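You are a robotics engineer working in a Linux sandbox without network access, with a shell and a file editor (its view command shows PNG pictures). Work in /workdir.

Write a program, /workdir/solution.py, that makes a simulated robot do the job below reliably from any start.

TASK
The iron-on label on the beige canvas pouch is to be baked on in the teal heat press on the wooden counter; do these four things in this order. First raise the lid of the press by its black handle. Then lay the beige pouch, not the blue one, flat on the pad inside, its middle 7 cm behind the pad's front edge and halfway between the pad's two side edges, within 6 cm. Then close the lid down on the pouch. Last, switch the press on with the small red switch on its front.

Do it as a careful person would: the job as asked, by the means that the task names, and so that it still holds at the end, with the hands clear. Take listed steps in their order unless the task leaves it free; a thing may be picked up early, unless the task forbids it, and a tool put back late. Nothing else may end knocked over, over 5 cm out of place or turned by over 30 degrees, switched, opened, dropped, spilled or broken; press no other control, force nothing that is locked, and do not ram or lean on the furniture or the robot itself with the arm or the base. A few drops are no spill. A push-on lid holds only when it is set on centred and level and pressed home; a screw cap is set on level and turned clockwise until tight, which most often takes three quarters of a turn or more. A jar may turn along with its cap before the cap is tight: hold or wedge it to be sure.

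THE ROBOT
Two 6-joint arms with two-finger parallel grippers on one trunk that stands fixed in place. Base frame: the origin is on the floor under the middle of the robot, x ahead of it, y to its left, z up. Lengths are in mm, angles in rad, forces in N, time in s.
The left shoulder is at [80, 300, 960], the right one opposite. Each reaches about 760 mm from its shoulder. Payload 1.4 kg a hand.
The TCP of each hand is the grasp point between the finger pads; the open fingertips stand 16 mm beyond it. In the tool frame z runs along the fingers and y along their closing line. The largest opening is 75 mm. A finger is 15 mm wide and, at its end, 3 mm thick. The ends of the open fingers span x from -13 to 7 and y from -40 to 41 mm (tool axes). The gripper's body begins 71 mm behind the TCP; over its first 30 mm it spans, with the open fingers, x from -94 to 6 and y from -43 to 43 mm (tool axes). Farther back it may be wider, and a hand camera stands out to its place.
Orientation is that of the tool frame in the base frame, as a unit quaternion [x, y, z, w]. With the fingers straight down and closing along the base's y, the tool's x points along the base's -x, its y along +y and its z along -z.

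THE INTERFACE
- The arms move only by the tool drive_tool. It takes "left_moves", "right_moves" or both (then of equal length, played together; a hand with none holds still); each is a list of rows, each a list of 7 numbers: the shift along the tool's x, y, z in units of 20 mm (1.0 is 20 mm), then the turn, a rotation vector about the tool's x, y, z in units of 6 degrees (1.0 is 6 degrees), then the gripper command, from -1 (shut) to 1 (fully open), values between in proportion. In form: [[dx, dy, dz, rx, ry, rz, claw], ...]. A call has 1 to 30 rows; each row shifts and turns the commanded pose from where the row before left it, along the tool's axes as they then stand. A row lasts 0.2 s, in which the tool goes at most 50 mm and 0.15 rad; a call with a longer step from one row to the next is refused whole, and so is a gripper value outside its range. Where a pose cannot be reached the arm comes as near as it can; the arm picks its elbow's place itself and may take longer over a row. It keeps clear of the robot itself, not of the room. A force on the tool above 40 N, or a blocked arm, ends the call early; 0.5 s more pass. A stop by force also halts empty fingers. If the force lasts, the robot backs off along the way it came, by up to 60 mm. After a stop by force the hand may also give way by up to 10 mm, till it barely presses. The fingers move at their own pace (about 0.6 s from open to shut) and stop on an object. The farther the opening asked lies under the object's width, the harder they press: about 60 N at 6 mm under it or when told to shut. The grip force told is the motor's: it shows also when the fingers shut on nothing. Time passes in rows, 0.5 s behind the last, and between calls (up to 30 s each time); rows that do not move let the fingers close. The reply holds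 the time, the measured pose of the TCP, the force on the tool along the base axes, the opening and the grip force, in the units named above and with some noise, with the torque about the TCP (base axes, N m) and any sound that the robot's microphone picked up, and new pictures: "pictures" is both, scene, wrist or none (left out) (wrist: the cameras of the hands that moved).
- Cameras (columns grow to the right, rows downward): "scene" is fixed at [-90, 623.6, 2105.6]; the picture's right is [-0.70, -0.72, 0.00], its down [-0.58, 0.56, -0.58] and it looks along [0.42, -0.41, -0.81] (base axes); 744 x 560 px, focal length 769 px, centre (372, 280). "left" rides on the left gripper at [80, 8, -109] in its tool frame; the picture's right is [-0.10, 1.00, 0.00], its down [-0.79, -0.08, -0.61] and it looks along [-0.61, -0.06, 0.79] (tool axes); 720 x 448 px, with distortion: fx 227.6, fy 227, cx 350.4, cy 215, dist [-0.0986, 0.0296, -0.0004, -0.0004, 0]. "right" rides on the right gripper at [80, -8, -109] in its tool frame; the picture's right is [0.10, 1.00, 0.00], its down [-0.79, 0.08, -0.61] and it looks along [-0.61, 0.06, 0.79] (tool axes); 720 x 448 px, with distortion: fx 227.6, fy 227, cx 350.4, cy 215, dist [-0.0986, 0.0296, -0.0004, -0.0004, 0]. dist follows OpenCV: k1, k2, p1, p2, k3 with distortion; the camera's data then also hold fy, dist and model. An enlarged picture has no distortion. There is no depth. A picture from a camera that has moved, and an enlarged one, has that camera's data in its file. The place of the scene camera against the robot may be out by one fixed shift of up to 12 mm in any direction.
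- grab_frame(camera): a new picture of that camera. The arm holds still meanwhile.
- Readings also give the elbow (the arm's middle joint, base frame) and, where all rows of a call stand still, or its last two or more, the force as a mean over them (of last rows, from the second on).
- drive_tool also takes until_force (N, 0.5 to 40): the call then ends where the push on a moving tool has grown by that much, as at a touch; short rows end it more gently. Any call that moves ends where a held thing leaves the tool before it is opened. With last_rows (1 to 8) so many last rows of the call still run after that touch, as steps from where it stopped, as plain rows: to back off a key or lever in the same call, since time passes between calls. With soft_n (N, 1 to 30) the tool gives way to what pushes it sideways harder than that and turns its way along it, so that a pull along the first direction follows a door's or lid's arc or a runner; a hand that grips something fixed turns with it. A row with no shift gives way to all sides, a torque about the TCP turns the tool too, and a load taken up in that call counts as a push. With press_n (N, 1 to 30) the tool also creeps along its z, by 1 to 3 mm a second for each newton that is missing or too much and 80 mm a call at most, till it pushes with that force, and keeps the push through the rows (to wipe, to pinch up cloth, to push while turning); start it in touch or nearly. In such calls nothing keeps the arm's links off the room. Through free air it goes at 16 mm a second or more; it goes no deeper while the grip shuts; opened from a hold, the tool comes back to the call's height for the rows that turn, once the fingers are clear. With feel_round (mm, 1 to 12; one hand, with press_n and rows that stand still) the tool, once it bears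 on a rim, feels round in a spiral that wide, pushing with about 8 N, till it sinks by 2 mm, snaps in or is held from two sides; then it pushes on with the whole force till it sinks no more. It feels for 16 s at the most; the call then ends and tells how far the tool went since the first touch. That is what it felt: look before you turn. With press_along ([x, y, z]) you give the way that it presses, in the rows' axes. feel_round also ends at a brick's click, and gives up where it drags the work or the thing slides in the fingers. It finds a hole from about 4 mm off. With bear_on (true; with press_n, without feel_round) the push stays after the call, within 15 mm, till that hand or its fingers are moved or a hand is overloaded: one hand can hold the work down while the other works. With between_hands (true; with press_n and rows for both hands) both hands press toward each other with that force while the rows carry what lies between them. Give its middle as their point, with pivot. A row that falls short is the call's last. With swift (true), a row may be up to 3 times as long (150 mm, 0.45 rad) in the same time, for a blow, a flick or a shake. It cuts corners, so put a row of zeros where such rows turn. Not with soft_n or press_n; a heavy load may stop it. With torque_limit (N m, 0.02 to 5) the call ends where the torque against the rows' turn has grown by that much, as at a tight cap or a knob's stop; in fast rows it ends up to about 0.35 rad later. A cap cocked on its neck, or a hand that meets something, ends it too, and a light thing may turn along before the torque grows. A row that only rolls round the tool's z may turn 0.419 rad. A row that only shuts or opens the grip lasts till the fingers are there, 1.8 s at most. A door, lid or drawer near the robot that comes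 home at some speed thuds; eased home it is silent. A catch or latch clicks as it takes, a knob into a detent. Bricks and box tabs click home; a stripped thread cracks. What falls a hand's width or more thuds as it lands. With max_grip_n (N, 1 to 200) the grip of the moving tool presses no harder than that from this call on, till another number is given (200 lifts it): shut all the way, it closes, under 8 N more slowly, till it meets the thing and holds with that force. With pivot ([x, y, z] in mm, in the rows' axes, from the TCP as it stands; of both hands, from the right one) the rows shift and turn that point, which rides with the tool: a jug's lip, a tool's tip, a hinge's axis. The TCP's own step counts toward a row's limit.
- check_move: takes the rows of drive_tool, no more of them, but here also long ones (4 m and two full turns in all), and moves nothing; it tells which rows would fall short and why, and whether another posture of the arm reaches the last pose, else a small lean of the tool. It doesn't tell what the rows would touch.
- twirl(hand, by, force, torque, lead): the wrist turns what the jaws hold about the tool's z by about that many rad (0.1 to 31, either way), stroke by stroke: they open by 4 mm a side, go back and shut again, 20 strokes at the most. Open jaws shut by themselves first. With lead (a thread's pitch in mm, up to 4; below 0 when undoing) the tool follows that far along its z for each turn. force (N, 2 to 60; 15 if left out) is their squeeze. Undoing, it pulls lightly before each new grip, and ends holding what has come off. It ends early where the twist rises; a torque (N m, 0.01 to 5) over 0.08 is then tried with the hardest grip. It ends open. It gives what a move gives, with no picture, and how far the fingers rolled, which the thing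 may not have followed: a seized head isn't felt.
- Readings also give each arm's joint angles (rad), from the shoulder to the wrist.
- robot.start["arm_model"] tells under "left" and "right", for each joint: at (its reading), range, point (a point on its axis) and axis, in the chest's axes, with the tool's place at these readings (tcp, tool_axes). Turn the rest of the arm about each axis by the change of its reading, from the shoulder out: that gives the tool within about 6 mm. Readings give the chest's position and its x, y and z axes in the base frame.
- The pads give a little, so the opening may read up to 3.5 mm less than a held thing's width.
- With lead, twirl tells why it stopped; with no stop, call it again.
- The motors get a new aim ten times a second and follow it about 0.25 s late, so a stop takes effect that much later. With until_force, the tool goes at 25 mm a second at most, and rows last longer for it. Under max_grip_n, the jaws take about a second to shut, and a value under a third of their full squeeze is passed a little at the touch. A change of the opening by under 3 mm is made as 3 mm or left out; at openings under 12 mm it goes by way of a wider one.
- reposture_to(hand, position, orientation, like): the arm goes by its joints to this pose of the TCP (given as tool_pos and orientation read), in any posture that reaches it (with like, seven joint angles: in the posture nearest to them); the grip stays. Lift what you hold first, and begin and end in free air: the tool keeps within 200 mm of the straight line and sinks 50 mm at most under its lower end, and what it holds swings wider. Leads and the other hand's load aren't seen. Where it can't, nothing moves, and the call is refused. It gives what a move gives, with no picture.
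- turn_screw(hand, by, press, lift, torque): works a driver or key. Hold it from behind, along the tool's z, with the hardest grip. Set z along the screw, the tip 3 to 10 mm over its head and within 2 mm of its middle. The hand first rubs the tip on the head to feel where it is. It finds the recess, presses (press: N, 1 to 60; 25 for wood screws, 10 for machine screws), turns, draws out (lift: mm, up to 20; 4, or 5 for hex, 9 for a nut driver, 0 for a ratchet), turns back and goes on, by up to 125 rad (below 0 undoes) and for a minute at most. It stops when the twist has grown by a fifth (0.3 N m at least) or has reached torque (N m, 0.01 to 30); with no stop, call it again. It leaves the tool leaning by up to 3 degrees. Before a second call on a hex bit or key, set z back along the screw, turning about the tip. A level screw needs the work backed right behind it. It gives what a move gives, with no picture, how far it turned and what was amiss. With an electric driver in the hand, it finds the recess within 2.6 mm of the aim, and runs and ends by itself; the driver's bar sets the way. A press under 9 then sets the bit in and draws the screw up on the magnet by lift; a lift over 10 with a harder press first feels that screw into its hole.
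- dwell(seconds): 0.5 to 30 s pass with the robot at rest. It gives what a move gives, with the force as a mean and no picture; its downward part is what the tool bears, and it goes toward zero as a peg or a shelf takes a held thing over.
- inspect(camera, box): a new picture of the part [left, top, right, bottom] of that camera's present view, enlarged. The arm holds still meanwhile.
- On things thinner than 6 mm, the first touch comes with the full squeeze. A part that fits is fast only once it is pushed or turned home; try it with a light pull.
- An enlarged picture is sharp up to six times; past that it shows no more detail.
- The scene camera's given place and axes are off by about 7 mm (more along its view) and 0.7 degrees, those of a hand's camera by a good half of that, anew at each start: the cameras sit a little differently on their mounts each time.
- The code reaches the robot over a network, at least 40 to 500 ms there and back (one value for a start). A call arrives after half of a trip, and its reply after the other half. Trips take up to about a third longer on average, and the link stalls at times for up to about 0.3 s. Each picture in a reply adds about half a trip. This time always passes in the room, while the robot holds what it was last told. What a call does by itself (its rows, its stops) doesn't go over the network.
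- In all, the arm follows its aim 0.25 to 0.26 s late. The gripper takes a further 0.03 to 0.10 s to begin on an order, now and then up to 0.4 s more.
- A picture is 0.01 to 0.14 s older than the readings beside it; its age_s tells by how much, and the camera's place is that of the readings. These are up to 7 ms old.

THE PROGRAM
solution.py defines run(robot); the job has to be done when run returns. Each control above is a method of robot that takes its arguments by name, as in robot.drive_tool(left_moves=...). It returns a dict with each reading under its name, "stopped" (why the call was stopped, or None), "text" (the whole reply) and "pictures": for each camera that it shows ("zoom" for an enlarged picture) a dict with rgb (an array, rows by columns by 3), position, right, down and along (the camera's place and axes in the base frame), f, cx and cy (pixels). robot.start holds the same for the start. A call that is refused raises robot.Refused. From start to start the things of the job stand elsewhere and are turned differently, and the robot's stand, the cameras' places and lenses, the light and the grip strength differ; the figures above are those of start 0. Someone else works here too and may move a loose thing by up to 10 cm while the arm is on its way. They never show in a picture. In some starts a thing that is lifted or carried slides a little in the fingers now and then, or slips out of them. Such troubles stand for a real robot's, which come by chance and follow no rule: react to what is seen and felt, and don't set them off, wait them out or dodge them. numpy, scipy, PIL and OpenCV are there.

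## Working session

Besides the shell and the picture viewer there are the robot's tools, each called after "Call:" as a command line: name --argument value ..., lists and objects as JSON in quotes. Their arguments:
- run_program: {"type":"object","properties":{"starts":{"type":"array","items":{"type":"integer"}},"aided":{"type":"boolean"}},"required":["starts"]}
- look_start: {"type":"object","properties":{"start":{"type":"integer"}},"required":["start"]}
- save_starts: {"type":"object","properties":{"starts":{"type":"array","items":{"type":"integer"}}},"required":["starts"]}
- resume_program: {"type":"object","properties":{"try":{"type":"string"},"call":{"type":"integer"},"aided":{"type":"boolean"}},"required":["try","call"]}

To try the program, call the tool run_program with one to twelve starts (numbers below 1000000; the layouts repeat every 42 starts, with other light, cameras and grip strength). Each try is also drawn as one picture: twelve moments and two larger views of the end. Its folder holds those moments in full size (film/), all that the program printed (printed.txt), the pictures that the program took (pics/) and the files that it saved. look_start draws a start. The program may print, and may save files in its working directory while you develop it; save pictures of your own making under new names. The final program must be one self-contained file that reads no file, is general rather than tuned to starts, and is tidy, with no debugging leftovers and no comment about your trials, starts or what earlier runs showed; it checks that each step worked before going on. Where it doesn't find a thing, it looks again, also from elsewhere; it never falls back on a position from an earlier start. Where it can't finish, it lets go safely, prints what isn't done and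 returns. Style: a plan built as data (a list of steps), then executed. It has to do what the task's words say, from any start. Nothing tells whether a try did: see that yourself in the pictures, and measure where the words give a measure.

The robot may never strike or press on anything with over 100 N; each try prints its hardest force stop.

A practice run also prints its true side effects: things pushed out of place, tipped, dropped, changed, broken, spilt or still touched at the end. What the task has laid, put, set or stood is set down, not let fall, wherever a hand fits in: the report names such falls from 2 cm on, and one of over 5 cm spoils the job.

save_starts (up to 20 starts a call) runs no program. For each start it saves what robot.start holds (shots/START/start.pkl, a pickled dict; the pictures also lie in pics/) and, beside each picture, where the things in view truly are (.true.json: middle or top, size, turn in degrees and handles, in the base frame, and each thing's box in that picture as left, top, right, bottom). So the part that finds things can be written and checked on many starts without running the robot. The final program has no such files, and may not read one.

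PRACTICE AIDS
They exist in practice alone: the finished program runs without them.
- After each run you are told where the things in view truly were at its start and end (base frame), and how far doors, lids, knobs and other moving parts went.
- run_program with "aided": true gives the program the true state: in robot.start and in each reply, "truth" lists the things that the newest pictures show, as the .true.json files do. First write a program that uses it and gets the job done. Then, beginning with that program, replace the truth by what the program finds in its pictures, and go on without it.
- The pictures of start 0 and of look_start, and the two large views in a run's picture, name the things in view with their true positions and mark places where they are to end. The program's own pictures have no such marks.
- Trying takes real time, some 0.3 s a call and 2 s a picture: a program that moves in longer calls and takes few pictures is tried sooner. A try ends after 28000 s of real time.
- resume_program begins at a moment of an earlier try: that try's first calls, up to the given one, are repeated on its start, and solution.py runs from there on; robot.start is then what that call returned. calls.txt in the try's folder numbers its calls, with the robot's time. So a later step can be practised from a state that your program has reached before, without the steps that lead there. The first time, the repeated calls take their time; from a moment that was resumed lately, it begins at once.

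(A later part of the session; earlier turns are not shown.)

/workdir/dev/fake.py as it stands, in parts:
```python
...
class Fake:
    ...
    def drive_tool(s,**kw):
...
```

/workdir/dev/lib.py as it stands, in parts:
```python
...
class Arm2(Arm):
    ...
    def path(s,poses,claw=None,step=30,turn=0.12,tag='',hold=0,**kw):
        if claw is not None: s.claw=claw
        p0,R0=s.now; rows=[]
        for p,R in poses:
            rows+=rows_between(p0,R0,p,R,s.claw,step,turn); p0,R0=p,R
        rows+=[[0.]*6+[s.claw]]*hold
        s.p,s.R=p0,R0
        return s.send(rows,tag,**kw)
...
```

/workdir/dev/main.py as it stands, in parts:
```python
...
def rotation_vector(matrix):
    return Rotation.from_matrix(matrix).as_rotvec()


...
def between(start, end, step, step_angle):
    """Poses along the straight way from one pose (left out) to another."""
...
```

Call:
run_program --starts '[0]' --aided true

```text
start 0: the program crashed; ended at 197 s after 121 calls; force stops 4, the hardest at 40 N; side effects: none; picture: runs/012_start0/film.png
truly, at the start (base frame, mm): heat press lid middle [706.0, 200.0, 957.0], turned to -0.0 degrees (shut 0.0, open 55.0); canvas pouch middle [573.0, -89.0, 853.0], turned 12.0 degrees; heat press power switch middle [539.0, 80.0, 874.0], turned to -0.0 degrees (shut 0.0, open 40.0); heat press heat dial middle [540.0, 150.0, 882.0], turned to 0.0 degrees (shut 0.0, open 180.0); tumble dryer start button middle [504.0, 465.0, 760.0], slid to -0.0 (shut 0.0, open 2.0); creased cotton square middle [680.0, -460.0, 865.0], its own corners [[552.0, -335.0, 867.0], [551.0, -583.0, 864.0], [809.0, -582.0, 865.0], [810.0, -335.0, 864.0]], 99% lying open; wool pressing mat middle [680.0, -460.0, 856.0], turned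 -90.0 degrees; tumble dryer power button middle [504.0, 570.0, 760.0], slid to -0.0 (shut 0.0, open 2.0); mug middle [650.0, 520.0, 897.0], turned -90.0 degrees
truly, at the end (base frame, mm): heat press lid middle [764.0, 200.0, 1125.0], turned to 51.3 degrees (shut 0.0, open 55.0); canvas pouch middle [573.0, -89.0, 853.0], turned 12.0 degrees; heat press pad top [700.0, 200.0, 925.0], turned -90.0 degrees; heat press power switch middle [539.0, 80.0, 874.0], turned to -0.0 degrees (shut 0.0, open 40.0); heat press heat dial middle [540.0, 150.0, 882.0], turned to 0.0 degrees (shut 0.0, open 180.0); tumble dryer power button middle [504.0, 570.0, 760.0], slid to -0.0 (shut 0.0, open 2.0); tumble dryer start button middle [504.0, 465.0, 760.0], slid to -0.0 (shut 0.0, open 2.0); tumble dryer program dial middle [496.0, 725.0, 776.0], turned to -0.0 degrees (shut 0.0, open 315.0); mug middle [650.0, 520.0, 897.0], turned -90.0 degrees; heat press middle [755.0, 200.0, 910.0], turned -90.0 degrees
truly, parts that move: heat press lid turns from 0 (shut) to 55 (open) degrees: -0 at the start, -0 to 51.3 on the way, 51.3 at the end; heat press power switch turns from 0 (shut) to 40 (open) degrees: -0 at the start, -0 to -0 on the way, -0 at the end; heat press heat dial turns from 0 (shut) to 180 (open) degrees: 0 at the start, 0 to 0 on the way, 0 at the end; tumble dryer start button slides from 0 (shut) to 2 (open) mm: -0 at the start, -0 to -0 on the way, -0 at the end; tumble dryer power button slides from 0 (shut) to 2 (open) mm: -0 at the start, -0 to -0 on the way, -0 at the end; pressing bench top left drawer slides from 0 (shut) to 353 (open) mm: 0 at the start, 0 to 0 on the way, 0 at the end; kettle switch turns from 0 (shut) to 14 (open) degrees: 0 at the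 start, 0 to 0 on the way, 0 at the end; tumble dryer program dial turns from 0 (shut) to 315 (open) degrees: -0 at the start, -0 to -0 on the way, -0 at the end
raise the lid: stopped in row 10 (left hand): the force on the tool passed its limit at 40 N (the readings are from after the stop); the commanded pose is now the measured one; looking again
raise the lid: stopped in row 7 (left hand): the force on the tool passed its limit at 40 N (the readings are from after the stop); the commanded pose is now the measured one; looking again
raise the lid: stopped in row 10 (left hand): the force on the tool passed its limit at 40 N (the readings are from after the stop); the commanded pose is now the measured one; looking again
raise the lid: stopped in row 12 (left hand): the force on the tool passed its limit at 40 N (the readings are from after the stop); the commanded pose is now the measured one; looking again
Traceback (most recent call last):
  File "solution.py", line 35, in run
    jump((np.array([150,-300,70.]),M.tool_axes(50,0,-1)))
    ~~~~^^^^^^^^^^^^^^^^^^^^^^^^^^^^^^^^^^^^^^^^^^^^^^^^^
  File "solution.py", line 12, in jump
    c.call('reposture_to',hand='right',position=(c.origin+c.frame@pose[0]).tolist(),orientation=Rot.from_matrix(c.frame@pose[1]).as_quat().tolist())
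    ~~~~~~^^^^^^^^^^^^^^^^^^^^^^^^^^^^^^^^^^^^^^^^^^^^^^^^^^^^^^^^^^^^^^^^^^^^^^^^^^^^^^^^^^^^^^^^^^^^^^^^^^^^^^^^^^^^^^^^^^^^^^^^^^^^^^^^^^^^^^^^^^
  File "/workdir/dev/main.py", line 774, in call
    reply = getattr(self.robot, control)(**arguments)
Refused: it found no way there; nothing moved
```

```bash
cd /workdir; sed 's/\[ */[/g; s/  */ /g' runs/012_start0/log.txt | cut -c1-200
```

```text
jump t=138.1 cmd [0. -30. 150.] meas-cmd [-0. -0.8 5.2] [0.4 0. 0.1] dq [-0.1 -0.7 0.2 0.3 -0.3 0.3] F [4.5, 4.4, -0.4] None
every row is in reach
go t=139.0 cmd [0. -30. 150.] meas-cmd [-0.4 -0.5 4.8] [0.4 0. 0.1] dq [-0. -0.7 0.2 0.3 -0.2 0.3] F [-1.3, -2.1, 1.4] None
go t=139.8 cmd [0. -30. 150.] meas-cmd [-0.4 -0.5 4.7] [0.4 0. 0.1] dq [-0. -0.7 0.2 0.3 -0.2 0.3] F [-0.9, -1.9, 1.4] None
dwell t=143.4 cmd [0. -30. 150.] meas-cmd [-0.2 -0.6 4.5] [0.4 0. 0.1] dq [-0. -0.7 0.2 0.3 -0.2 0.3] F [-2.3, -1.5, 1.0] None
go t=144.2 cmd [0. -30. 156.] meas-cmd [-0. -0.6 -1.7] [0.1 0.1 0.2] dq [-0. -0.2 0.5 -0.2 -0.2 0.3] F [-4.5, -6.1, -0.3] None
go t=145.1 cmd [0. -30. 162.] meas-cmd [-0.5 0.5 -4.4] [0.1 0.2 0.3] dq [-0. 0.2 0.3 -0.4 -0.2 0.3] F [3.7, 4.2, -2.7] None
go t=145.9 cmd [0. -30. 168.] meas-cmd [0.4 0.1 -11. ] [-0.4 0.6 0.1] dq [-0. 0.7 0.5 -0.3 -0.3 0.3] F [-2.4, -4.7, -3.1] None
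go t=146.7 cmd [0. -30. 174.] meas-cmd [-0.1 1.4 -14.4] [-0.5 0.6 0.3] dq [0.1 1.1 0.5 -0.7 -0.2 0.3] F [-2.4, -3.2, -1.3] None
go t=147.5 cmd [0. -30. 180.] meas-cmd [0.5 1. -17.7] [-0.8 0.8 0.3] dq [-0. 1.2 0.7 -0.6 -0.3 0.3] F [-0.4, -0.8, -2.6] None
go t=148.3 cmd [0. -30. 180.] meas-cmd [0.6 1. -17.7] [-0.8 0.8 0.3] dq [-0. 1.2 0.7 -0.6 -0.3 0.3] F [-0.5, -0.7, -2.6] None
go t=149.1 cmd [0. -30. 174.] meas-cmd [0.6 1. -12. ] [-0.7 0.9 0.2] dq [-0. 0.9 0.1 0.4 -0.2 0.3] F [1.1, 1.8, -0.6] None
go t=149.9 cmd [0. -30. 168.] meas-cmd [0.2 1.1 -3.9] [-0.2 0.4 0.3] dq [-0. 0.4 -0.4 0.5 -0.2 0.3] F [2.9, 3.9, 0.0] None
go t=150.7 cmd [0. -30. 162.] meas-cmd [-0. 0.4 -2.4] [-0.1 0.4 0.1] dq [-0. -0. 0.2 0.4 -0.2 0.3] F [3.4, 4.2, -0.5] None
go t=151.5 cmd [0. -30. 156.] meas-cmd [-0.9 0.8 3.2] [0.3 0.1 0.3] dq [0.1 -0.5 0. 0.4 -0.2 0.3] F [-5.3, -7.8, 0.9] None
go t=152.3 cmd [0. -30. 150.] meas-cmd [0.6 -0.8 11. ] [1. -0.3 0.2] dq [-0.1 -0.9 -0.2 0.5 -0.3 0.3] F [-0.2, 0.6, 3.1] None
go t=153.2 cmd [0. -30. 144.] meas-cmd [-0. 0.3 11.6] [1. -0.3 0.2] dq [-0. -0.9 -0.4 0.6 -0.2 0.3] F [0.0, 0.0, 1.7] None
go t=154.0 cmd [0. -30. 138.] meas-cmd [0.3 0.4 10.6] [0.8 -0.4 0.2] dq [-0. -0.8 -0.5 0.6 -0.2 0.3] F [-1.2, -0.2, 1.8] None
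go t=154.8 cmd [0. -30. 132.] meas-cmd [-0.1 0.2 9.3] [0.9 -0.2 0.2] dq [-0. -0.8 -0.2 0.3 -0.2 0.3] F [1.4, 3.6, 1.4] None
go t=155.6 cmd [0. -30. 132.] meas-cmd [-0.1 0.2 9. ] [0.9 -0.2 0.2] dq [-0. -0.8 -0.2 0.3 -0.2 0.3] F [1.1, 0.7, 1.9] None
go t=156.4 cmd [0. -30. 138.] meas-cmd [-0. 0.1 3.3] [0.7 -0.3 0.2] dq [-0. -0.2 0.1 -0.4 -0.2 0.3] F [-0.4, -1.4, 0.2] None
go t=157.2 cmd [0. -30. 144.] meas-cmd [0.9 -0.8 -4.9] [0.1 0.2 0.1] dq [-0.1 0.3 0.3 -0.5 -0.2 0.3] F [0.9, 0.8, -0.3] None
go t=158.0 cmd [0. -30. 150.] meas-cmd [0.1 0.2 -11.3] [-0.1 0.5 0.2] dq [-0. 0.8 0.6 -0.8 -0.2 0.3] F [3.9, 5.1, -2.4] None
go t=158.9 cmd [0. -30. 156.] meas-cmd [0.6 -0.3 -16.9] [-0.7 0.9 0.2] dq [-0.1 1.1 0.7 -0.6 -0.2 0.3] F [6.0, 8.4, -4.5] None
go t=161.3 cmd [-70. -30. 156.] meas-cmd [2.1 1.4 -10.7] [-0.6 0.7 0.3] dq [-0.1 1. -0.4 0.7 -0.4 0.5] F [6.7, 10.9, -2.5] None
go t=163.7 cmd [0. -30. 156.] meas-cmd [-2.8 -0.1 6.4] [0.9 -0.3 0.1] dq [0.3 -0.9 0.8 -0.6 0.2 0.3] F [-10.2, -12.9, 1.3] None
go t=166.9 cmd [0. -280. 156.] meas-cmd [0.2 2.3 -5.3] [-0.7 0.7 -0. ] dq [0.3 0.5 -0.4 0.8 0.2 -0.2] F [4.8, 4.0, -3.8] None
go t=170.1 cmd [0. -30. 156.] meas-cmd [0.7 -2.2 6.7] [0.9 -0.4 0.4] dq [-0.3 -1. 1. -0.7 -0.6 0.3] F [-7.9, -11.5, 1.3] None
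go t=171.5 cmd [0. -30. 126.] meas-cmd [1. 0.2 10.5] [0.9 -0.2 0.4] dq [-0.1 -0.9 -0.2 0.5 -0.5 0.3] F [-3.8, -6.3, 2.8] None
go t=173.9 cmd [-70. -30. 126.] meas-cmd [2. 0.2 -10.9] [-0.6 0.7 0.3] dq [-0.3 1. -0.2 0.4 -0.6 0.5] F [5.0, 7.9, -2.0] None
go t=176.4 cmd [0. -30. 126.] meas-cmd [-1.9 0.1 6.5] [1.1 -0.3 0. ] dq [0.1 -0.7 0.4 -0.6 0.2 0.3] F [-5.9, -7.6, 1.4] None
go t=177.8 cmd [0. -30. 156.] meas-cmd [-1.1 0.9 -18.7] [-1. 0.9 -0. ] dq [0.1 1.4 0.5 -0.3 0.2 0.3] F [-0.1, -0.4, -3.2] None
go t=181.4 cmd [0. -310. 156.] meas-cmd [-0.8 3.2 -8.4] [-0.8 0.8 0.1] dq [0.5 0.9 -0.1 0.2 0.5 -0.3] F [5.2, 5.5, -3.6] None
jump t=182.5 cmd [-60. -300. 150.] meas-cmd [-0.6 -1.3 1.7] [0.4 -0.2 0.1] dq [-0. -0.5 0.4 0. -0.2 0.4] F [-0.2, -0.7, 2.1] None
go t=185.7 cmd [-160. -300. 150.] meas-cmd [2.7 0.8 -4.7] [-0.1 0.1 0.2] dq [-0.3 1. -0.3 -0.3 -0.5 0.3] F [2.8, 2.1, -0.4] None
go t=190.0 cmd [-160. -300. 10.] meas-cmd [1.8 0.7 1. ] [0.1 1.1 -0. ] dq [-0.2 -2.2 0.4 5.9 -0.2 3.7] F [0.3, 0.3, -2.5] None
go t=191.2 cmd [-140. -300. 10.] meas-cmd [-2.4 0.3 3.3] [0.5 0.3 -0.1] dq [0.3 -1.5 0.7 2.2 0.6 1.7] F [-2.1, -1.5, 3.4] None
go t=192.0 cmd [-140. -300. 16.] meas-cmd [-1.6 0.5 -2.6] [0.3 0.4 -0.2] dq [0.2 -0.3 0. 1.9 0.5 1.7] F [-0.3, 1.3, -2.1] None
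go t=192.9 cmd [-140. -300. 22.] meas-cmd [-1.4 0.7 -4.6] [0. 0.6 -0.2] dq [0.2 0.1 -0.3 1.9 0.5 1.7] F [0.9, 1.2, -5.9] None
go t=193.7 cmd [-140. -300. 28.] meas-cmd [-1.2 0.5 -5.7] [-0.2 0.3 -0.3] dq [0.2 1.1 -0.5 -0.1 0.5 0.1] F [0.6, 1.7, -5.4] None
go t=196.9 cmd [-140. -300. 128.] meas-cmd [0.2 1. -4.3] [0.2 -0.1 -0.2] dq [0.1 1. -0.3 -0.6 0.3 0.2] F [0.6, 1.2, -2.9] None
```

```bash
cd /workdir; cat > solution.py <<'E'
import sys; sys.path.insert(0,'/workdir/dev')
import main as M, numpy as np
from scipy.spatial.transform import Rotation as Rot
np.set_printoptions(precision=1,suppress=True,linewidth=220)
LOG=open('log.txt','w')
def log(*a): print(*a,file=LOG,flush=True)
def run(robot):
    S={'r':robot.start}
    def pose(): r=S['r']; return np.array(r['left_tool_pos']),Rot.from_quat(r['left_orientation']).as_matrix()
    p0,R0=pose()
    def go(tag,target,step=10,hold=2,**kw):
        rows=[]; last=pose()
        for p,ax in M.between(last,(target,R0),step,0.1):
            rows.append([*(p-last[0])@last[1]/20,*np.degrees(M.rotation_vector(last[1].T@ax))/6,-1]); last=p,ax
        rows+=[[0]*6+[-1]]*hold
        r=S['r']=robot.drive_tool(left_moves=np.array(rows).tolist(),**kw)
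        lid=[t['now'] for t in r.get('truth') or [] if t['name']=='heat press lid']
        log(tag,'p',pose()[0]-p0,'rot',np.degrees(M.rotation_vector(pose()[1]@R0.T)),'F',r['left_contact_force'],'T',r['left_wrist_torque'],'w',r['left_width'],lid)
        log('    ',[l for l in r['text'].split('\n') if not l.startswith(('left_','right_','time_s','chest','stops so far'))])
        return lid[0] if lid else 0
    for h in (10,15,20,25,30,40,60,75,90,105,120,140):
        if go('up%d'%h,p0+[0.1*h,0,h])>2: break
        go('back',p0)
E
```

```text
(no output)
```

Call:
resume_program --try "009_start0" --call 15 --aided true

```text
start 0: the program ran to its end; ended at 57 s after 17 calls; force stops 0; side effects: heat press lid is still touched; picture: runs/013_start0/film.png
truly, at the start (base frame, mm): heat press lid middle [706.0, 200.0, 957.0], turned to -0.0 degrees (shut 0.0, open 55.0); canvas pouch middle [573.0, -89.0, 853.0], turned 12.0 degrees; heat press power switch middle [539.0, 80.0, 874.0], turned to -0.0 degrees (shut 0.0, open 40.0); heat press heat dial middle [540.0, 150.0, 882.0], turned to 0.0 degrees (shut 0.0, open 180.0); tumble dryer start button middle [504.0, 465.0, 760.0], slid to -0.0 (shut 0.0, open 2.0); creased cotton square middle [680.0, -460.0, 865.0], its own corners [[552.0, -335.0, 867.0], [551.0, -583.0, 864.0], [809.0, -582.0, 865.0], [810.0, -335.0, 864.0]], 99% lying open; wool pressing mat middle [680.0, -460.0, 856.0], turned -90.0 degrees; tumble dryer power button middle [504.0, 570.0, 760.0], slid to -0.0 (shut 0.0, open 2.0); mug middle [650.0, 520.0, 897.0], turned -90.0 degrees
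truly, at the end (base frame, mm): heat press lid middle [705.0, 200.0, 983.0], turned to 7.4 degrees (shut 0.0, open 55.0); canvas pouch middle [573.0, -89.0, 853.0], turned 12.0 degrees; heat press power switch middle [539.0, 80.0, 874.0], turned to -0.0 degrees (shut 0.0, open 40.0); heat press middle [755.0, 200.0, 910.0], turned -90.0 degrees; mug middle [650.0, 520.0, 897.0], turned -90.0 degrees; tumble dryer start button middle [504.0, 465.0, 760.0], slid to -0.0 (shut 0.0, open 2.0)
truly, parts that move: heat press lid turns from 0 (shut) to 55 (open) degrees: -0 at the start, -0 to 7.4 on the way, 7.4 at the end; heat press power switch turns from 0 (shut) to 40 (open) degrees: -0 at the start, -0 to -0 on the way, -0 at the end; heat press heat dial turns from 0 (shut) to 180 (open) degrees: 0 at the start, 0 to 0 on the way, 0 at the end; tumble dryer start button slides from 0 (shut) to 2 (open) mm: -0 at the start, -0 to -0 on the way, -0 at the end; tumble dryer power button slides from 0 (shut) to 2 (open) mm: -0 at the start, -0 to -0 on the way, -0 at the end; pressing bench top left drawer slides from 0 (shut) to 353 (open) mm: 0 at the start, 0 to 0 on the way, 0 at the end; kettle switch turns from 0 (shut) to 14 (open) degrees: 0 at the start, 0 to 0 on the way, 0 at the end
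```

```bash
cd /workdir; sed 's/\[ */[/g; s/  */ /g' $(ls -d runs/*|tail -1)/log.txt | cut -c1-300
```

```text
up10 p [0.2 -0.5 0.4] rot [0.3 1. 0. ] F [0.2, -0.8, -4.6] T [-0.02, -0.28, 0.03] w 19.6 [0.0]
 ["left joints allow a turn about the tool's z of: [3.665, -0.349]"]
back p [0.3 -0.2 0.1] rot [0.3 1. 0. ] F [-2.2, -0.3, 0.8] T [-0.06, -0.06, 0.03] w 19.6 [-0.0]
 ["left joints allow a turn about the tool's z of: [3.665, -0.349]"]
up15 p [0.6 -0.1 0.9] rot [0.4 1.8 -0. ] F [0.6, -0.7, -5.6] T [-0.11, -0.14, 0.04] w 19.6 [0.0]
 ["left joints allow a turn about the tool's z of: [3.665, -0.349]"]
back p [0.8 0. 0.7] rot [0.3 0.8 0. ] F [-1.2, 0.4, 0.7] T [0.01, 0.27, 0.06] w 19.6 [0.0]
 ["left joints allow a turn about the tool's z of: [3.665, -0.349]"]
up20 p [0.8 -0.1 1.9] rot [0.7 2.1 -0.1] F [2.8, -0.6, -6.7] T [-0.16, -0.09, 0.03] w 19.6 [0.0]
 ["left joints allow a turn about the tool's z of: [3.665, -0.349]"]
back p [0.8 0. 1.8] rot [0.5 1.4 -0.1] F [0.7, -0.2, -1.3] T [-0.01, 0.31, 0.06] w 19.6 [0.0]
 ["left joints allow a turn about the tool's z of: [3.665, -0.349]"]
up25 p [0.3 -0.2 2.9] rot [0.8 2.6 -0.6] F [5.9, -1.7, -9.6] T [-0.17, -0.04, -0.03] w 19.6 [0.1]
 ["left joints allow a turn about the tool's z of: [3.491, -0.349]"]
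back p [0.3 -1. 3. ] rot [0.5 1.1 -0.3] F [0.3, 0.1, -3.3] T [-0.02, 0.29, -0.09] w 19.6 [0.1]
 ["left joints allow a turn about the tool's z of: [3.491, -0.349]"]
up30 p [0.3 0.4 4.7] rot [0.9 2.8 -0.3] F [7.4, -1.4, -11.8] T [-0.22, -0.22, -0.04] w 19.6 [0.2]
 ["left joints allow a turn about the tool's z of: [3.491, -0.349]"]
back p [0.5 -0.7 -0.1] rot [0.9 1.6 0.4] F [-0.7, -0.3, -0.2] T [0.07, 0.29, 0.02] w 19.6 [-0.0]
 ["left joints allow a turn about the tool's z of: [3.665, -0.349]", 'stopped in row 3 (left hand): the arm was blocked; the commanded pose is now the measured one']
up40 p [1.7 -0.2 1.6] rot [1.5 6. -0.4] F [2.0, 0.0, -8.2] T [-0.22, -0.11, -0.05] w 19.6 [0.1]
 ["left joints allow a turn about the tool's z of: [3.665, -0.349]"]
back p [1.8 -0.4 2. ] rot [0.7 1.1 -0. ] F [-0.9, -0.4, -0.8] T [-0.03, 0.24, -0.06] w 19.2 [0.1]
 ["left joints allow a turn about the tool's z of: [3.491, -0.349]"]
up60 p [1.6 -0.8 5.4] rot [1.5 8. -0.7] F [9.9, -2.2, -13.7] T [-0.43, -0.19, 0.04] w 19.6 [0.4]
 ["left joints allow a turn about the tool's z of: [3.491, -0.349]"]
back p [1.5 -0.6 -0.6] rot [1.8 2.8 0.5] F [-0.2, 0.2, 1.0] T [0.04, 0.34, 0.04] w 19.6 [-0.0]
 ["left joints allow a turn about the tool's z of: [3.665, -0.349]", 'stopped in row 4 (left hand): the arm was blocked; the commanded pose is now the measured one']
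up75 p [3.9 -0.8 2.6] rot [1.9 11.4 -0.8] F [2.9, -0.2, -12.1] T [-0.56, -0.13, 0.16] w 19.6 [0.2]
 ["left joints allow a turn about the tool's z of: [3.665, -0.349]"]
back p [3.5 0. 4.2] rot [1.6 1.4 0.6] F [-7.7, 0.1, -2.7] T [-0.25, 0.26, 0.08] w 19.2 [0.3]
 ["left joints allow a turn about the tool's z of: [3.491, -0.349]"]
up90 p [7.4 -2. 55.1] rot [0.9 3.7 -1.9] F [23.8, -2.8, -13.1] T [-0.36, -0.22, -0.37] w 19.6 [7.4]
 ["left joints allow a turn about the tool's z of: [3.491, -0.349]"]
```

```bash
cd /workdir; ls; ls dev; wc -l dev/main.py; sed -n 1,420p dev/main.py
```

```text
dev
pics
runs
shots
solution.py
start0
summ.py
__pycache__
calib.pkl
calib.py
dbg.py
fake.py
kin.py
lg.sh
lib.py
main.py
model.py
mont.py
part1_old.py
reach.py
t1.py
t2.py
t3.py
t4.py
t5.py
t6.py
vis.py
wrap.py
1241 dev/main.py
"""Bake the iron-on label onto the beige pouch in the heat press.

The job is the list PLAN at the end of this file: raise the lid, lay the pouch on the pad, close
the lid, switch on. Every step is repeated until a picture shows that it is done.

Places are given in the press's frame, in mm: u runs from its front to its back, v to the left and
w up, from the middle of its front edge on the counter. The scene camera finds that frame. The
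arms' readings are some degrees and millimetres off, so before each touch the hand's own camera is
matched to a model of the press and the pouch, which tells where the hand truly is.
"""
import itertools
from collections import Counter, namedtuple
from functools import partial

import cv2
import numpy as np
from scipy.ndimage import map_coordinates
from scipy.spatial.transform import Rotation

U, V, W = np.eye(3)

# The press, the counter and the pouch (mm, degrees).
MIDDLE = np.array([190.0, 0.0, 90.0])
HINGE = np.array([360.0, 0.0, 130.0])
BAR = np.array([-30.0, 0.0, 170.0])
BAR_WIDTH = 19.0
PAD_FRONT, PAD_BACK, PAD_HALF_WIDTH, PAD_TOP = 30.0, 280.0, 140.0, 75.0
SWITCH_PIVOT = np.array([0.0, -120.0, 28.0])
SWITCH_ON = 40.0
TRIM_WIDTH = 12.0
POUCH_HALF = np.array([90.0, 75.0, 3.0])
LABEL_HALF = 52.5

# The job.
GOAL = np.array([PAD_FRONT + 70.0, 0.0])
GOAL_TOLERANCE = 25.0
LID_AIM, LID_OPEN = 54.0, 46.0
LID_HOME, LID_SHUT = -4.0, 0.8

# Handling the pouch (mm).
SAFE_INSIDE = (30.0, 45.0)
EDGE_GAP, PAD_GAP = 10.0, 7.0
PRESS_DEPTH, CARRY_HEIGHT = 24.0, 38.0
SLIDE_COST = 3.0
SEARCH_SPOTS = [(40, -300, 0), (120, 0, PAD_TOP), (200, -300, 0), (60, -480, 0)]

# The gripper (mm).
FINGER_TIP = 16.0
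FULL_OPENING = 75.0
EMPTY = 1.5
PARKED = np.array([0.9, -0.6, 2.1, 0.6, 1.57, 0.0])


class Setback(Exception):
    """An attempt cannot go on."""


# ---------------------------------------------------------------------------------- geometry

def unit(vector):
    return np.asarray(vector, float) / np.linalg.norm(vector)


def turn(axis, angle):
    """The matrix of a turn by angle (rad) about a unit axis."""
    x, y, z = axis
    skew = np.array([[0, -z, y], [z, 0, -x], [-y, x, 0]])
    return np.eye(3) + np.sin(angle) * skew + (1 - np.cos(angle)) * skew @ skew


def angle_about(axis, a, b):
    """The turn about a unit axis that brings vector a over vector b."""
    return np.arctan2(axis @ np.cross(a, b), a @ b - (a @ axis) * (b @ axis))


def rotation_vector(matrix):
    return Rotation.from_matrix(matrix).as_rotvec()


def tool_axes(pitch, yaw, side, across=None):
    """Fingers pitched down and yawed left (degrees), closing up and down or square to `across`.

    The hand's camera is on the left for side 1 and on the right for side -1.
    """
    z = turn(W, np.radians(yaw)) @ turn(V, np.radians(pitch)) @ U
    y = side * unit(np.cross(z, np.cross(W, z) if across is None else across))
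    return np.column_stack([np.cross(y, z), y, z])


def between(start, end, step, step_angle):
    """Poses along the straight way from one pose (left out) to another."""
    (p0, r0), (p1, r1) = start, end
    spin = rotation_vector(r0.T @ r1)
    count = int(max(np.linalg.norm(p1 - p0) / step, np.linalg.norm(spin) / step_angle)) + 1
    shares = np.arange(1, count + 1) / count
    turns = Rotation.from_rotvec(shares[:, None] * spin).as_matrix()
    return [(p0 + share * (p1 - p0), r0 @ part) for share, part in zip(shares, turns)]


# ------------------------------------------------------------------------------------- model

Box = namedtuple("Box", "name tone centre axes half rounding")
POUCH_KEYS = ("pouch_u", "pouch_v", "pouch_w", "pouch_yaw")


def bar_at(lid):
    return HINGE + turn(V, np.radians(lid)) @ (BAR - HINGE)


def pouch_pose(state):
    return (np.array([state["pouch_u"], state["pouch_v"], state["pouch_w"]]),
            turn(W, np.radians(state["pouch_yaw"])))


def without_pouch(state):
    return {key: value for key, value in state.items() if key not in POUCH_KEYS}


def model(state):
    """The press, and the pouch if its place is known, as boxes with rounded edges.

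    The state holds the angles of lid and switch, the u of the counter's edge and the pouch's pose.
    """
    def box(name, tone, low, high, rounding, axes=np.eye(3), pivot=HINGE):
        low, high = np.array(low, float), np.array(high, float)
        centre = pivot + axes @ ((low + high) / 2 - pivot)
        return Box(name, tone, centre, axes, (high - low) / 2, rounding)

    lid = turn(V, np.radians(state["lid"]))
    lever = turn(V, np.radians(state["switch"] - SWITCH_ON / 2))
    boxes = [
        box("base", "teal", (0, -150, 0), (410, 150, 56), 9),
        box("pad", "red", (PAD_FRONT, -PAD_HALF_WIDTH, 56), (PAD_BACK, PAD_HALF_WIDTH, PAD_TOP), 1.5),
        box("post", "teal", (336, -60, 48), (410, 60, 121), 9),
        box("dial", None, (-20, -65, 17), (0, -35, 47), 3),
        box("switch", "red", (-22, -127, 25), (0, -113, 31), 1.5, lever, SWITCH_PIVOT),
        box("platen", None, (30, -140, 81), (280, 140, 97), 1, lid),
        box("lid", "teal", (29, -141, 93), (281, 141, 125), 10, lid),
        box("beam", None, (150, -30, 125), (370, 30, 143), 3, lid),
        box("bar", "black", (-39.5, -75, 160.5), (-20.5, 75, 179.5), 9.4, lid),
    ]
    root = np.array([60.0, 0.0, 128.0])
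    slope = turn(V, angle_about(V, U, root - BAR))
    for v in (-80, 80):
        centre = HINGE + lid @ ((root + BAR) / 2 + v * V - HINGE)
        boxes.append(Box("leg", "black", centre, lid @ slope, np.array([48, 9.5, 9.5]), 9.4))
    if "pouch_u" in state:
        centre, axes = pouch_pose(state)
        boxes.append(Box("pouch", None, centre, axes, POUCH_HALF, 0.5))
        boxes.append(Box("label", "label", centre + 3.1 * W, axes,
                         np.array([LABEL_HALF, LABEL_HALF, 0.1]), 0.0))
    boxes.append(box("trim", "trim", (state["edge"], -600, -0.1), (state["edge"] + TRIM_WIDTH, 170, 0), 0))
    return boxes


def stacked(boxes):
    return Box(*(np.array(column) for column in zip(*boxes)))


def first_hit(eye, rays, boxes, skip=None):
    """For each ray, the share of its length at which it first enters a box, and that box's number."""
    start = np.einsum("bi,bij->bj", eye - boxes.centre, boxes.axes)
    way = np.einsum("ni,bij->nbj", rays, boxes.axes) + 1e-9
    half = np.maximum(boxes.half - 1 - 0.2 * boxes.rounding[:, None], 0)
    low, high = (-half - start) / way, (half - start) / way
    enter, leave = np.minimum(low, high).max(2), np.maximum(low, high).min(2)
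    enter[(enter >= leave) | (enter < 0)] = np.inf
    if skip is not None:
        enter[np.arange(len(rays)), skip] = np.inf
    return enter.min(1), enter.argmin(1)


def distances(points, boxes):
    """The distance of each point from the nearest box; below zero inside one."""
    excess = np.abs(np.einsum("nbi,bij->nbj", points[:, None] - boxes.centre, boxes.axes)) - boxes.half
    return (np.linalg.norm(np.maximum(excess, 0), axis=2) + np.minimum(excess.max(2), 0)).min(1)


def gripper_hulls(opening):
    """Corner points, in tool axes, of the two fingers, the gripper's body and its motor."""
    outline = [(7, 16, 3), (-13, 16, 3), (8, -12, 13), (-25, -12, 13), (-50, -32, 20),
               (8, -58, 30), (-40, -58, 30), (-92, -45, 25), (-92, -58, 30)]
    fingers = [np.array([(x, side * (opening / 2 + y), z) for x, z, thick in outline for y in (0, thick)])
               for side in (-1, 1)]
    body = np.array(list(itertools.product((6, -44, -94), (-43, 0, 43), (-60, -101))), float)
    motor = np.array(list(itertools.product((-14, -74), (-30, 30), (-101, -135))), float)
    return fingers + [body, motor]


# ------------------------------------------------------------------------------------ vision

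TONES = ("teal", "red", "black", "trim", "label")
CAMERA_KEYS = ("shift_u", "shift_v", "shift_w", "turn_u", "turn_v", "turn_w")
Match = namedtuple("Match", "state names good weights")


class View:
    """A picture and the pose in the press's frame that its camera is believed to have.

    A fit corrects that pose by a shift (mm) and a turn (degrees) about `pivot`.
    """

    def __init__(self, picture, eye, axes, pivot=None):
        self.picture, self.eye, self.axes = picture, eye, axes
        self.pivot = eye if pivot is None else pivot
        self.rgb = cv2.GaussianBlur(picture["rgb"].astype(np.float32), (0, 0), 0.7)
        self.open = np.pad(np.ones(np.subtract(self.rgb.shape[:2], 6), np.uint8), 3)
        red, green, blue = self.rgb.transpose(2, 0, 1) + 5
        total = red + green + blue
        grey = 1.5 - 10 * np.ptp(self.rgb, axis=2) / total
        self.tones = np.stack([
            np.clip((green - red) / total / 0.14 + 0.1, 0, 1) * np.clip(2.6 - 20 * (blue - green) / total, 0, 1),
            np.clip(((red - 2 * green + blue) / total - 0.08) / 0.12, 0, 1),
            np.clip((380 - total) / 150, 0, 1) * np.clip(grey, 0, 1),
            -1.5 * np.log(total),
            (np.log(blue) - 0.5 * np.log(red)) / 0.25,
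        ])

    def hide(self, points):
        """Leave out the part of the picture that a convex thing covers."""
        pixels, _ = self.project(points)
        hull = cv2.convexHull(np.clip(pixels, -5000, 5000).astype(np.int32))
        cv2.fillConvexPoly(self.open, hull, 0)
        cv2.polylines(self.open, [hull], True, 0, 12)

    def pose(self, correction):
        """Place and axes of the camera after a correction, or after each of a stack of them."""
        spin = Rotation.from_rotvec(np.radians(correction[..., 3:])).as_matrix()
        return self.pivot + correction[..., :3] + spin @ (self.eye - self.pivot), spin @ self.axes

    def project(self, points, correction=np.zeros(6)):
        """The pixels of points, and whether each lies in the open part of the picture."""
        eye, axes = self.pose(correction)
        local = (points - eye[..., None, :]) @ axes
        flat = local[..., :2] / np.maximum(local[..., 2:], 1.0)
        square = (flat ** 2).sum(-1, keepdims=True)
        k1, k2 = self.picture.get("dist", (0, 0))[:2]
        focal = [self.picture["f"], self.picture.get("fy", self.picture["f"])]
        bounded = np.minimum(square, 5)
        pixels = flat * (1 + k1 * bounded + k2 * bounded ** 2) * focal + [self.picture["cx"], self.picture["cy"]]
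        return pixels, (local[..., 2] > 10) & (self.open[self.index(pixels)] > 0)

    def index(self, pixels):
        rows, columns = self.open.shape
        return (np.clip(pixels[..., 1], 0, rows - 1).astype(int),
                np.clip(pixels[..., 0], 0, columns - 1).astype(int))

    def sample(self, image, pixels):
        return map_coordinates(image, [pixels[..., 1] - 0.5, pixels[..., 0] - 0.5], order=1, mode="nearest")


def camera_axes(picture):
    return np.column_stack([picture[key] for key in ("right", "down", "along")])


def correction_in(state):
    return np.array([state.get(key, 0.0) for key in CAMERA_KEYS])


class Outline:
    """Points on the model's contours that a camera can see, each with the tone on its inner side."""

    def __init__(self, view, state, spacing=10.0):
        self.view = view
        self.eye = view.pose(correction_in(state))[0]
        boxes = model(state)
        rows = []
        for number, box in enumerate(boxes):
            seen_from = (self.eye - box.centre) @ box.axes
            for along, *signs in itertools.product(range(3), (-1, 1), (-1, 1)):
                others = [(along + 1) % 3, (along + 2) % 3]
                facing = signs * seen_from[others] > box.half[others]
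                length = box.half[along] - box.rounding
                outer_trim = box.name == "trim" and (along != 1 or signs[1] < 0)
                if box.tone and facing[0] != facing[1] and length > 1 and not outer_trim:
                    count = max(3, int(2 * length / spacing))
                    spots = np.zeros((count, 3))
                    spots[:, others] = signs
                    spots[:, along] = 0.95 * ((np.arange(count) + 0.5) / count * 2 - 1)
                    rows += [(number, along, *spot) for spot in spots]
        self.rows = np.array(rows)
        self.rows = self.rows[self.stands_out(stacked(boxes), state)]
        owners = self.rows[:, 0].astype(int)
        self.names = np.array([box.name for box in boxes])[owners]
        self.tones = np.array([TONES.index(boxes[owner].tone) for owner in owners], int)
        self.points, outward, along = self.place(state)
        correction = correction_in(state)
        self.pixels, self.inside = view.project(self.points, correction)
        tangent = view.project(self.points + along, correction)[0] - self.pixels
        scale = np.linalg.norm(tangent, axis=1) + 1e-9
        self.weights = np.clip(1.5 * scale, 0.2, 2.0)
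        normal = tangent[:, ::-1] * [1, -1] / scale[:, None]
        away = view.project(self.points + outward, correction)[0] - self.pixels
        self.normals = normal * np.sign((normal * away).sum(1, keepdims=True))

    def place(self, state):
        """The contour points for a state, with their outward and lengthwise directions."""
        boxes = stacked(model(state))
        owner, along = self.rows[:, :2].astype(int).T
        axes, rounding, spots = boxes.axes[owner], boxes.rounding[owner, None], self.rows[:, 2:]
        core = boxes.centre[owner] + np.einsum("nij,nj->ni", axes, spots * (boxes.half[owner] - rounding))
        lengthwise = axes[np.arange(len(owner)), :, along]
        corner = np.einsum("nij,nj->ni", axes, spots * (np.arange(3) != along[:, None]))
        outward = np.cross(lengthwise, core - self.eye)
        outward /= np.linalg.norm(outward, axis=1, keepdims=True)
        outward *= np.sign((outward * corner).sum(1, keepdims=True))
        return core + rounding * outward, outward, lengthwise

    def stands_out(self, boxes, state):
        """Which points are neither covered nor seen against a box of their own tone."""
        points, outward, _ = self.place(state)
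        owner = self.rows[:, 0].astype(int)
        rays = points + 0.3 * outward - self.eye
        nearest, other = first_hit(self.eye, rays, boxes, skip=owner)
        alike = np.isfinite(nearest) & (boxes.tone[other] == boxes.tone[owner])
        return (nearest > 1 - 3 / np.linalg.norm(rays, axis=1)) & ~alike

    def agreement(self, corrections, reach):
        """For each correction of the camera, how well the tones change across the contours."""
        pixels, inside = self.view.project(self.points, corrections)
        total = 0
        for share in (0.4, 1.0):
            inner, outer = (self.view.tones[(self.tones, *self.view.index(pixels + sign * share * reach * self.normals))]
                            for sign in (-1, 1))
            total = total + np.clip(inner - outer, -0.5, 1)
        return (total * inside) @ self.weights / 2

    def search(self, reach):
        """The picture's edge within reach (pixels) of each point, and whether there is one."""
        offsets = np.arange(-reach - 3, reach + 3.1, 0.5)
        lines = self.pixels[:, None] + offsets[:, None] * self.normals[:, None]
        profile = np.zeros(lines.shape[:2])
        for tone in set(self.tones):
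            profile[self.tones == tone] = self.view.sample(self.view.tones[tone], lines[self.tones == tone])
        kernel = np.r_[np.ones(6), 0, -np.ones(6)] / 6
        drop = np.lib.stride_tricks.sliding_window_view(profile, len(kernel), axis=1) @ kernel
        drop *= self.view.open[self.view.index(lines[:, 6:-6])]
        best = (np.minimum(drop, 0.7 + 0.3 * drop) * (1 - 0.3 * np.abs(offsets[6:-6]) / reach)).argmax(1)
        found = self.inside & (drop[np.arange(len(best)), best] > 0.3)
        fine = offsets[6:-6][best, None] + np.arange(-3, 3.1, 0.5)
        lines = self.pixels[:, None] + fine[..., None] * self.normals[:, None]
        colours = np.stack([self.view.sample(self.view.rgb[..., k], lines) for k in range(3)], -1)
        change = np.einsum("nsc,nc->ns", np.diff(colours, axis=1), colours[:, -1] - colours[:, 0])
        weight = np.maximum(change, 0) ** 2 + 1e-9
        return (weight * (fine[:, 1:] - 0.25)).sum(1) / weight.sum(1), found


def refine(view, state, prior, spread, reaches):
    """Move the values named in spread until the model's contours lie on the picture's edges.

    Each is held to its value in prior by its spread, a standard deviation.
    """
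    keys = list(spread)
    sigma = np.array([spread[key] for key in keys])
    mean = np.array([prior.get(key, 0.0) for key in keys])
    state = {**dict.fromkeys(keys, 0.0), **state}
    for reach in reaches:
        outline = Outline(view, state)
        offsets, found = outline.search(reach)

        def displacement(key):
            trial = {**state, key: state[key] + 0.05}
            points = outline.points if key in CAMERA_KEYS else outline.place(trial)[0]
            pixels = view.project(points, correction_in(trial))[0]
            return ((pixels - outline.pixels) * outline.normals).sum(1)[found] / 0.05

        slopes = np.column_stack([displacement(key) for key in keys])
        values, offsets = np.array([state[key] for key in keys]), offsets[found]
        trust = outline.weights[found] / max(1.5, reach / 3) ** 2
        step = np.zeros(len(keys))
        for scale in (1, 0.6, 0.4, 0.25, 0.25):
            weight = trust / (1 + ((offsets - slopes @ step) / (scale * reach)) ** 2)
            step = np.linalg.solve(slopes.T * weight @ slopes + np.diag(sigma ** -2.0),
                                   slopes.T * weight @ offsets + (mean - values) / sigma ** 2)
        state.update(zip(keys, values + step))
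    outline = Outline(view, state)
    offsets, found = outline.search(4)
    good = found & (np.abs(offsets) < 1.8)
    return Match(state, *(column[outline.inside] for column in (outline.names, good, outline.weights)))


def camera_spread(shift, angle):
    return dict(zip(CAMERA_KEYS, [shift] * 3 + [angle] * 3))


def register(view, state, spread):
    """Fit a camera that may be far off: draw corrections, breed the best, refine the leaders."""
    sigma = np.array([spread[key] for key in CAMERA_KEYS])
    outline = Outline(view, state, spacing=20.0)
    random = np.random.default_rng(0)
    drawn = random.normal(size=(2500, 6)) * sigma
    for reach, scatter in ((16, 0.3), (10, 0.15), (6, 0.0)):
        score = outline.agreement(drawn, reach) - 0.7 * ((drawn / sigma) ** 2).sum(1)
        leaders = drawn[np.argsort(-score)[:30]]
        drawn = np.repeat(leaders, 50, axis=0) + random.normal(size=(1500, 6)) * sigma * scatter
    matches = [refine(view, {**state, **dict(zip(CAMERA_KEYS, start))}, state, spread, (14, 10, 7, 5, 4))
               for start in [np.zeros(6), *leaders[:12:3]]]
    return max(matches, key=lambda match: merit(match, sigma))


def merit(match, sigma):
    return match.weights @ np.where(match.good, 1, -0.3) - ((correction_in(match.state) / sigma) ** 2).sum()


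def scan(view, state, key, values):
    """Of the given values for one entry of the state, the one that suits the picture best."""
    return max(values, key=lambda value: Outline(view, {**state, key: value}).agreement(correction_in(state), 4))


def find_press(picture):
    """The origin and axes of the press's frame from one picture, or None."""
    eye, axes = picture["position"], camera_axes(picture)
    view = View(picture, eye, axes)
    state = {"lid": 0.0, "switch": 0.0, "edge": -70.0}
    teal = cv2.morphologyEx((view.tones[0] > 0.6).astype(np.uint8), cv2.MORPH_CLOSE, np.ones((9, 9)))
    _, _, stats, centres = cv2.connectedComponentsWithStats(teal)
    shifts = np.array([(u, v, 0, 0, 0, 0) for u in range(-45, 46, 15) for v in range(-45, 46, 15)], float)
    guesses = []
    for column, row in centres[1:][np.argsort(-stats[1:, cv2.CC_STAT_AREA])[:3]]:
        ray = axes @ [(column - picture["cx"]) / picture["f"], (row - picture["cy"]) / picture["f"], 1]
```

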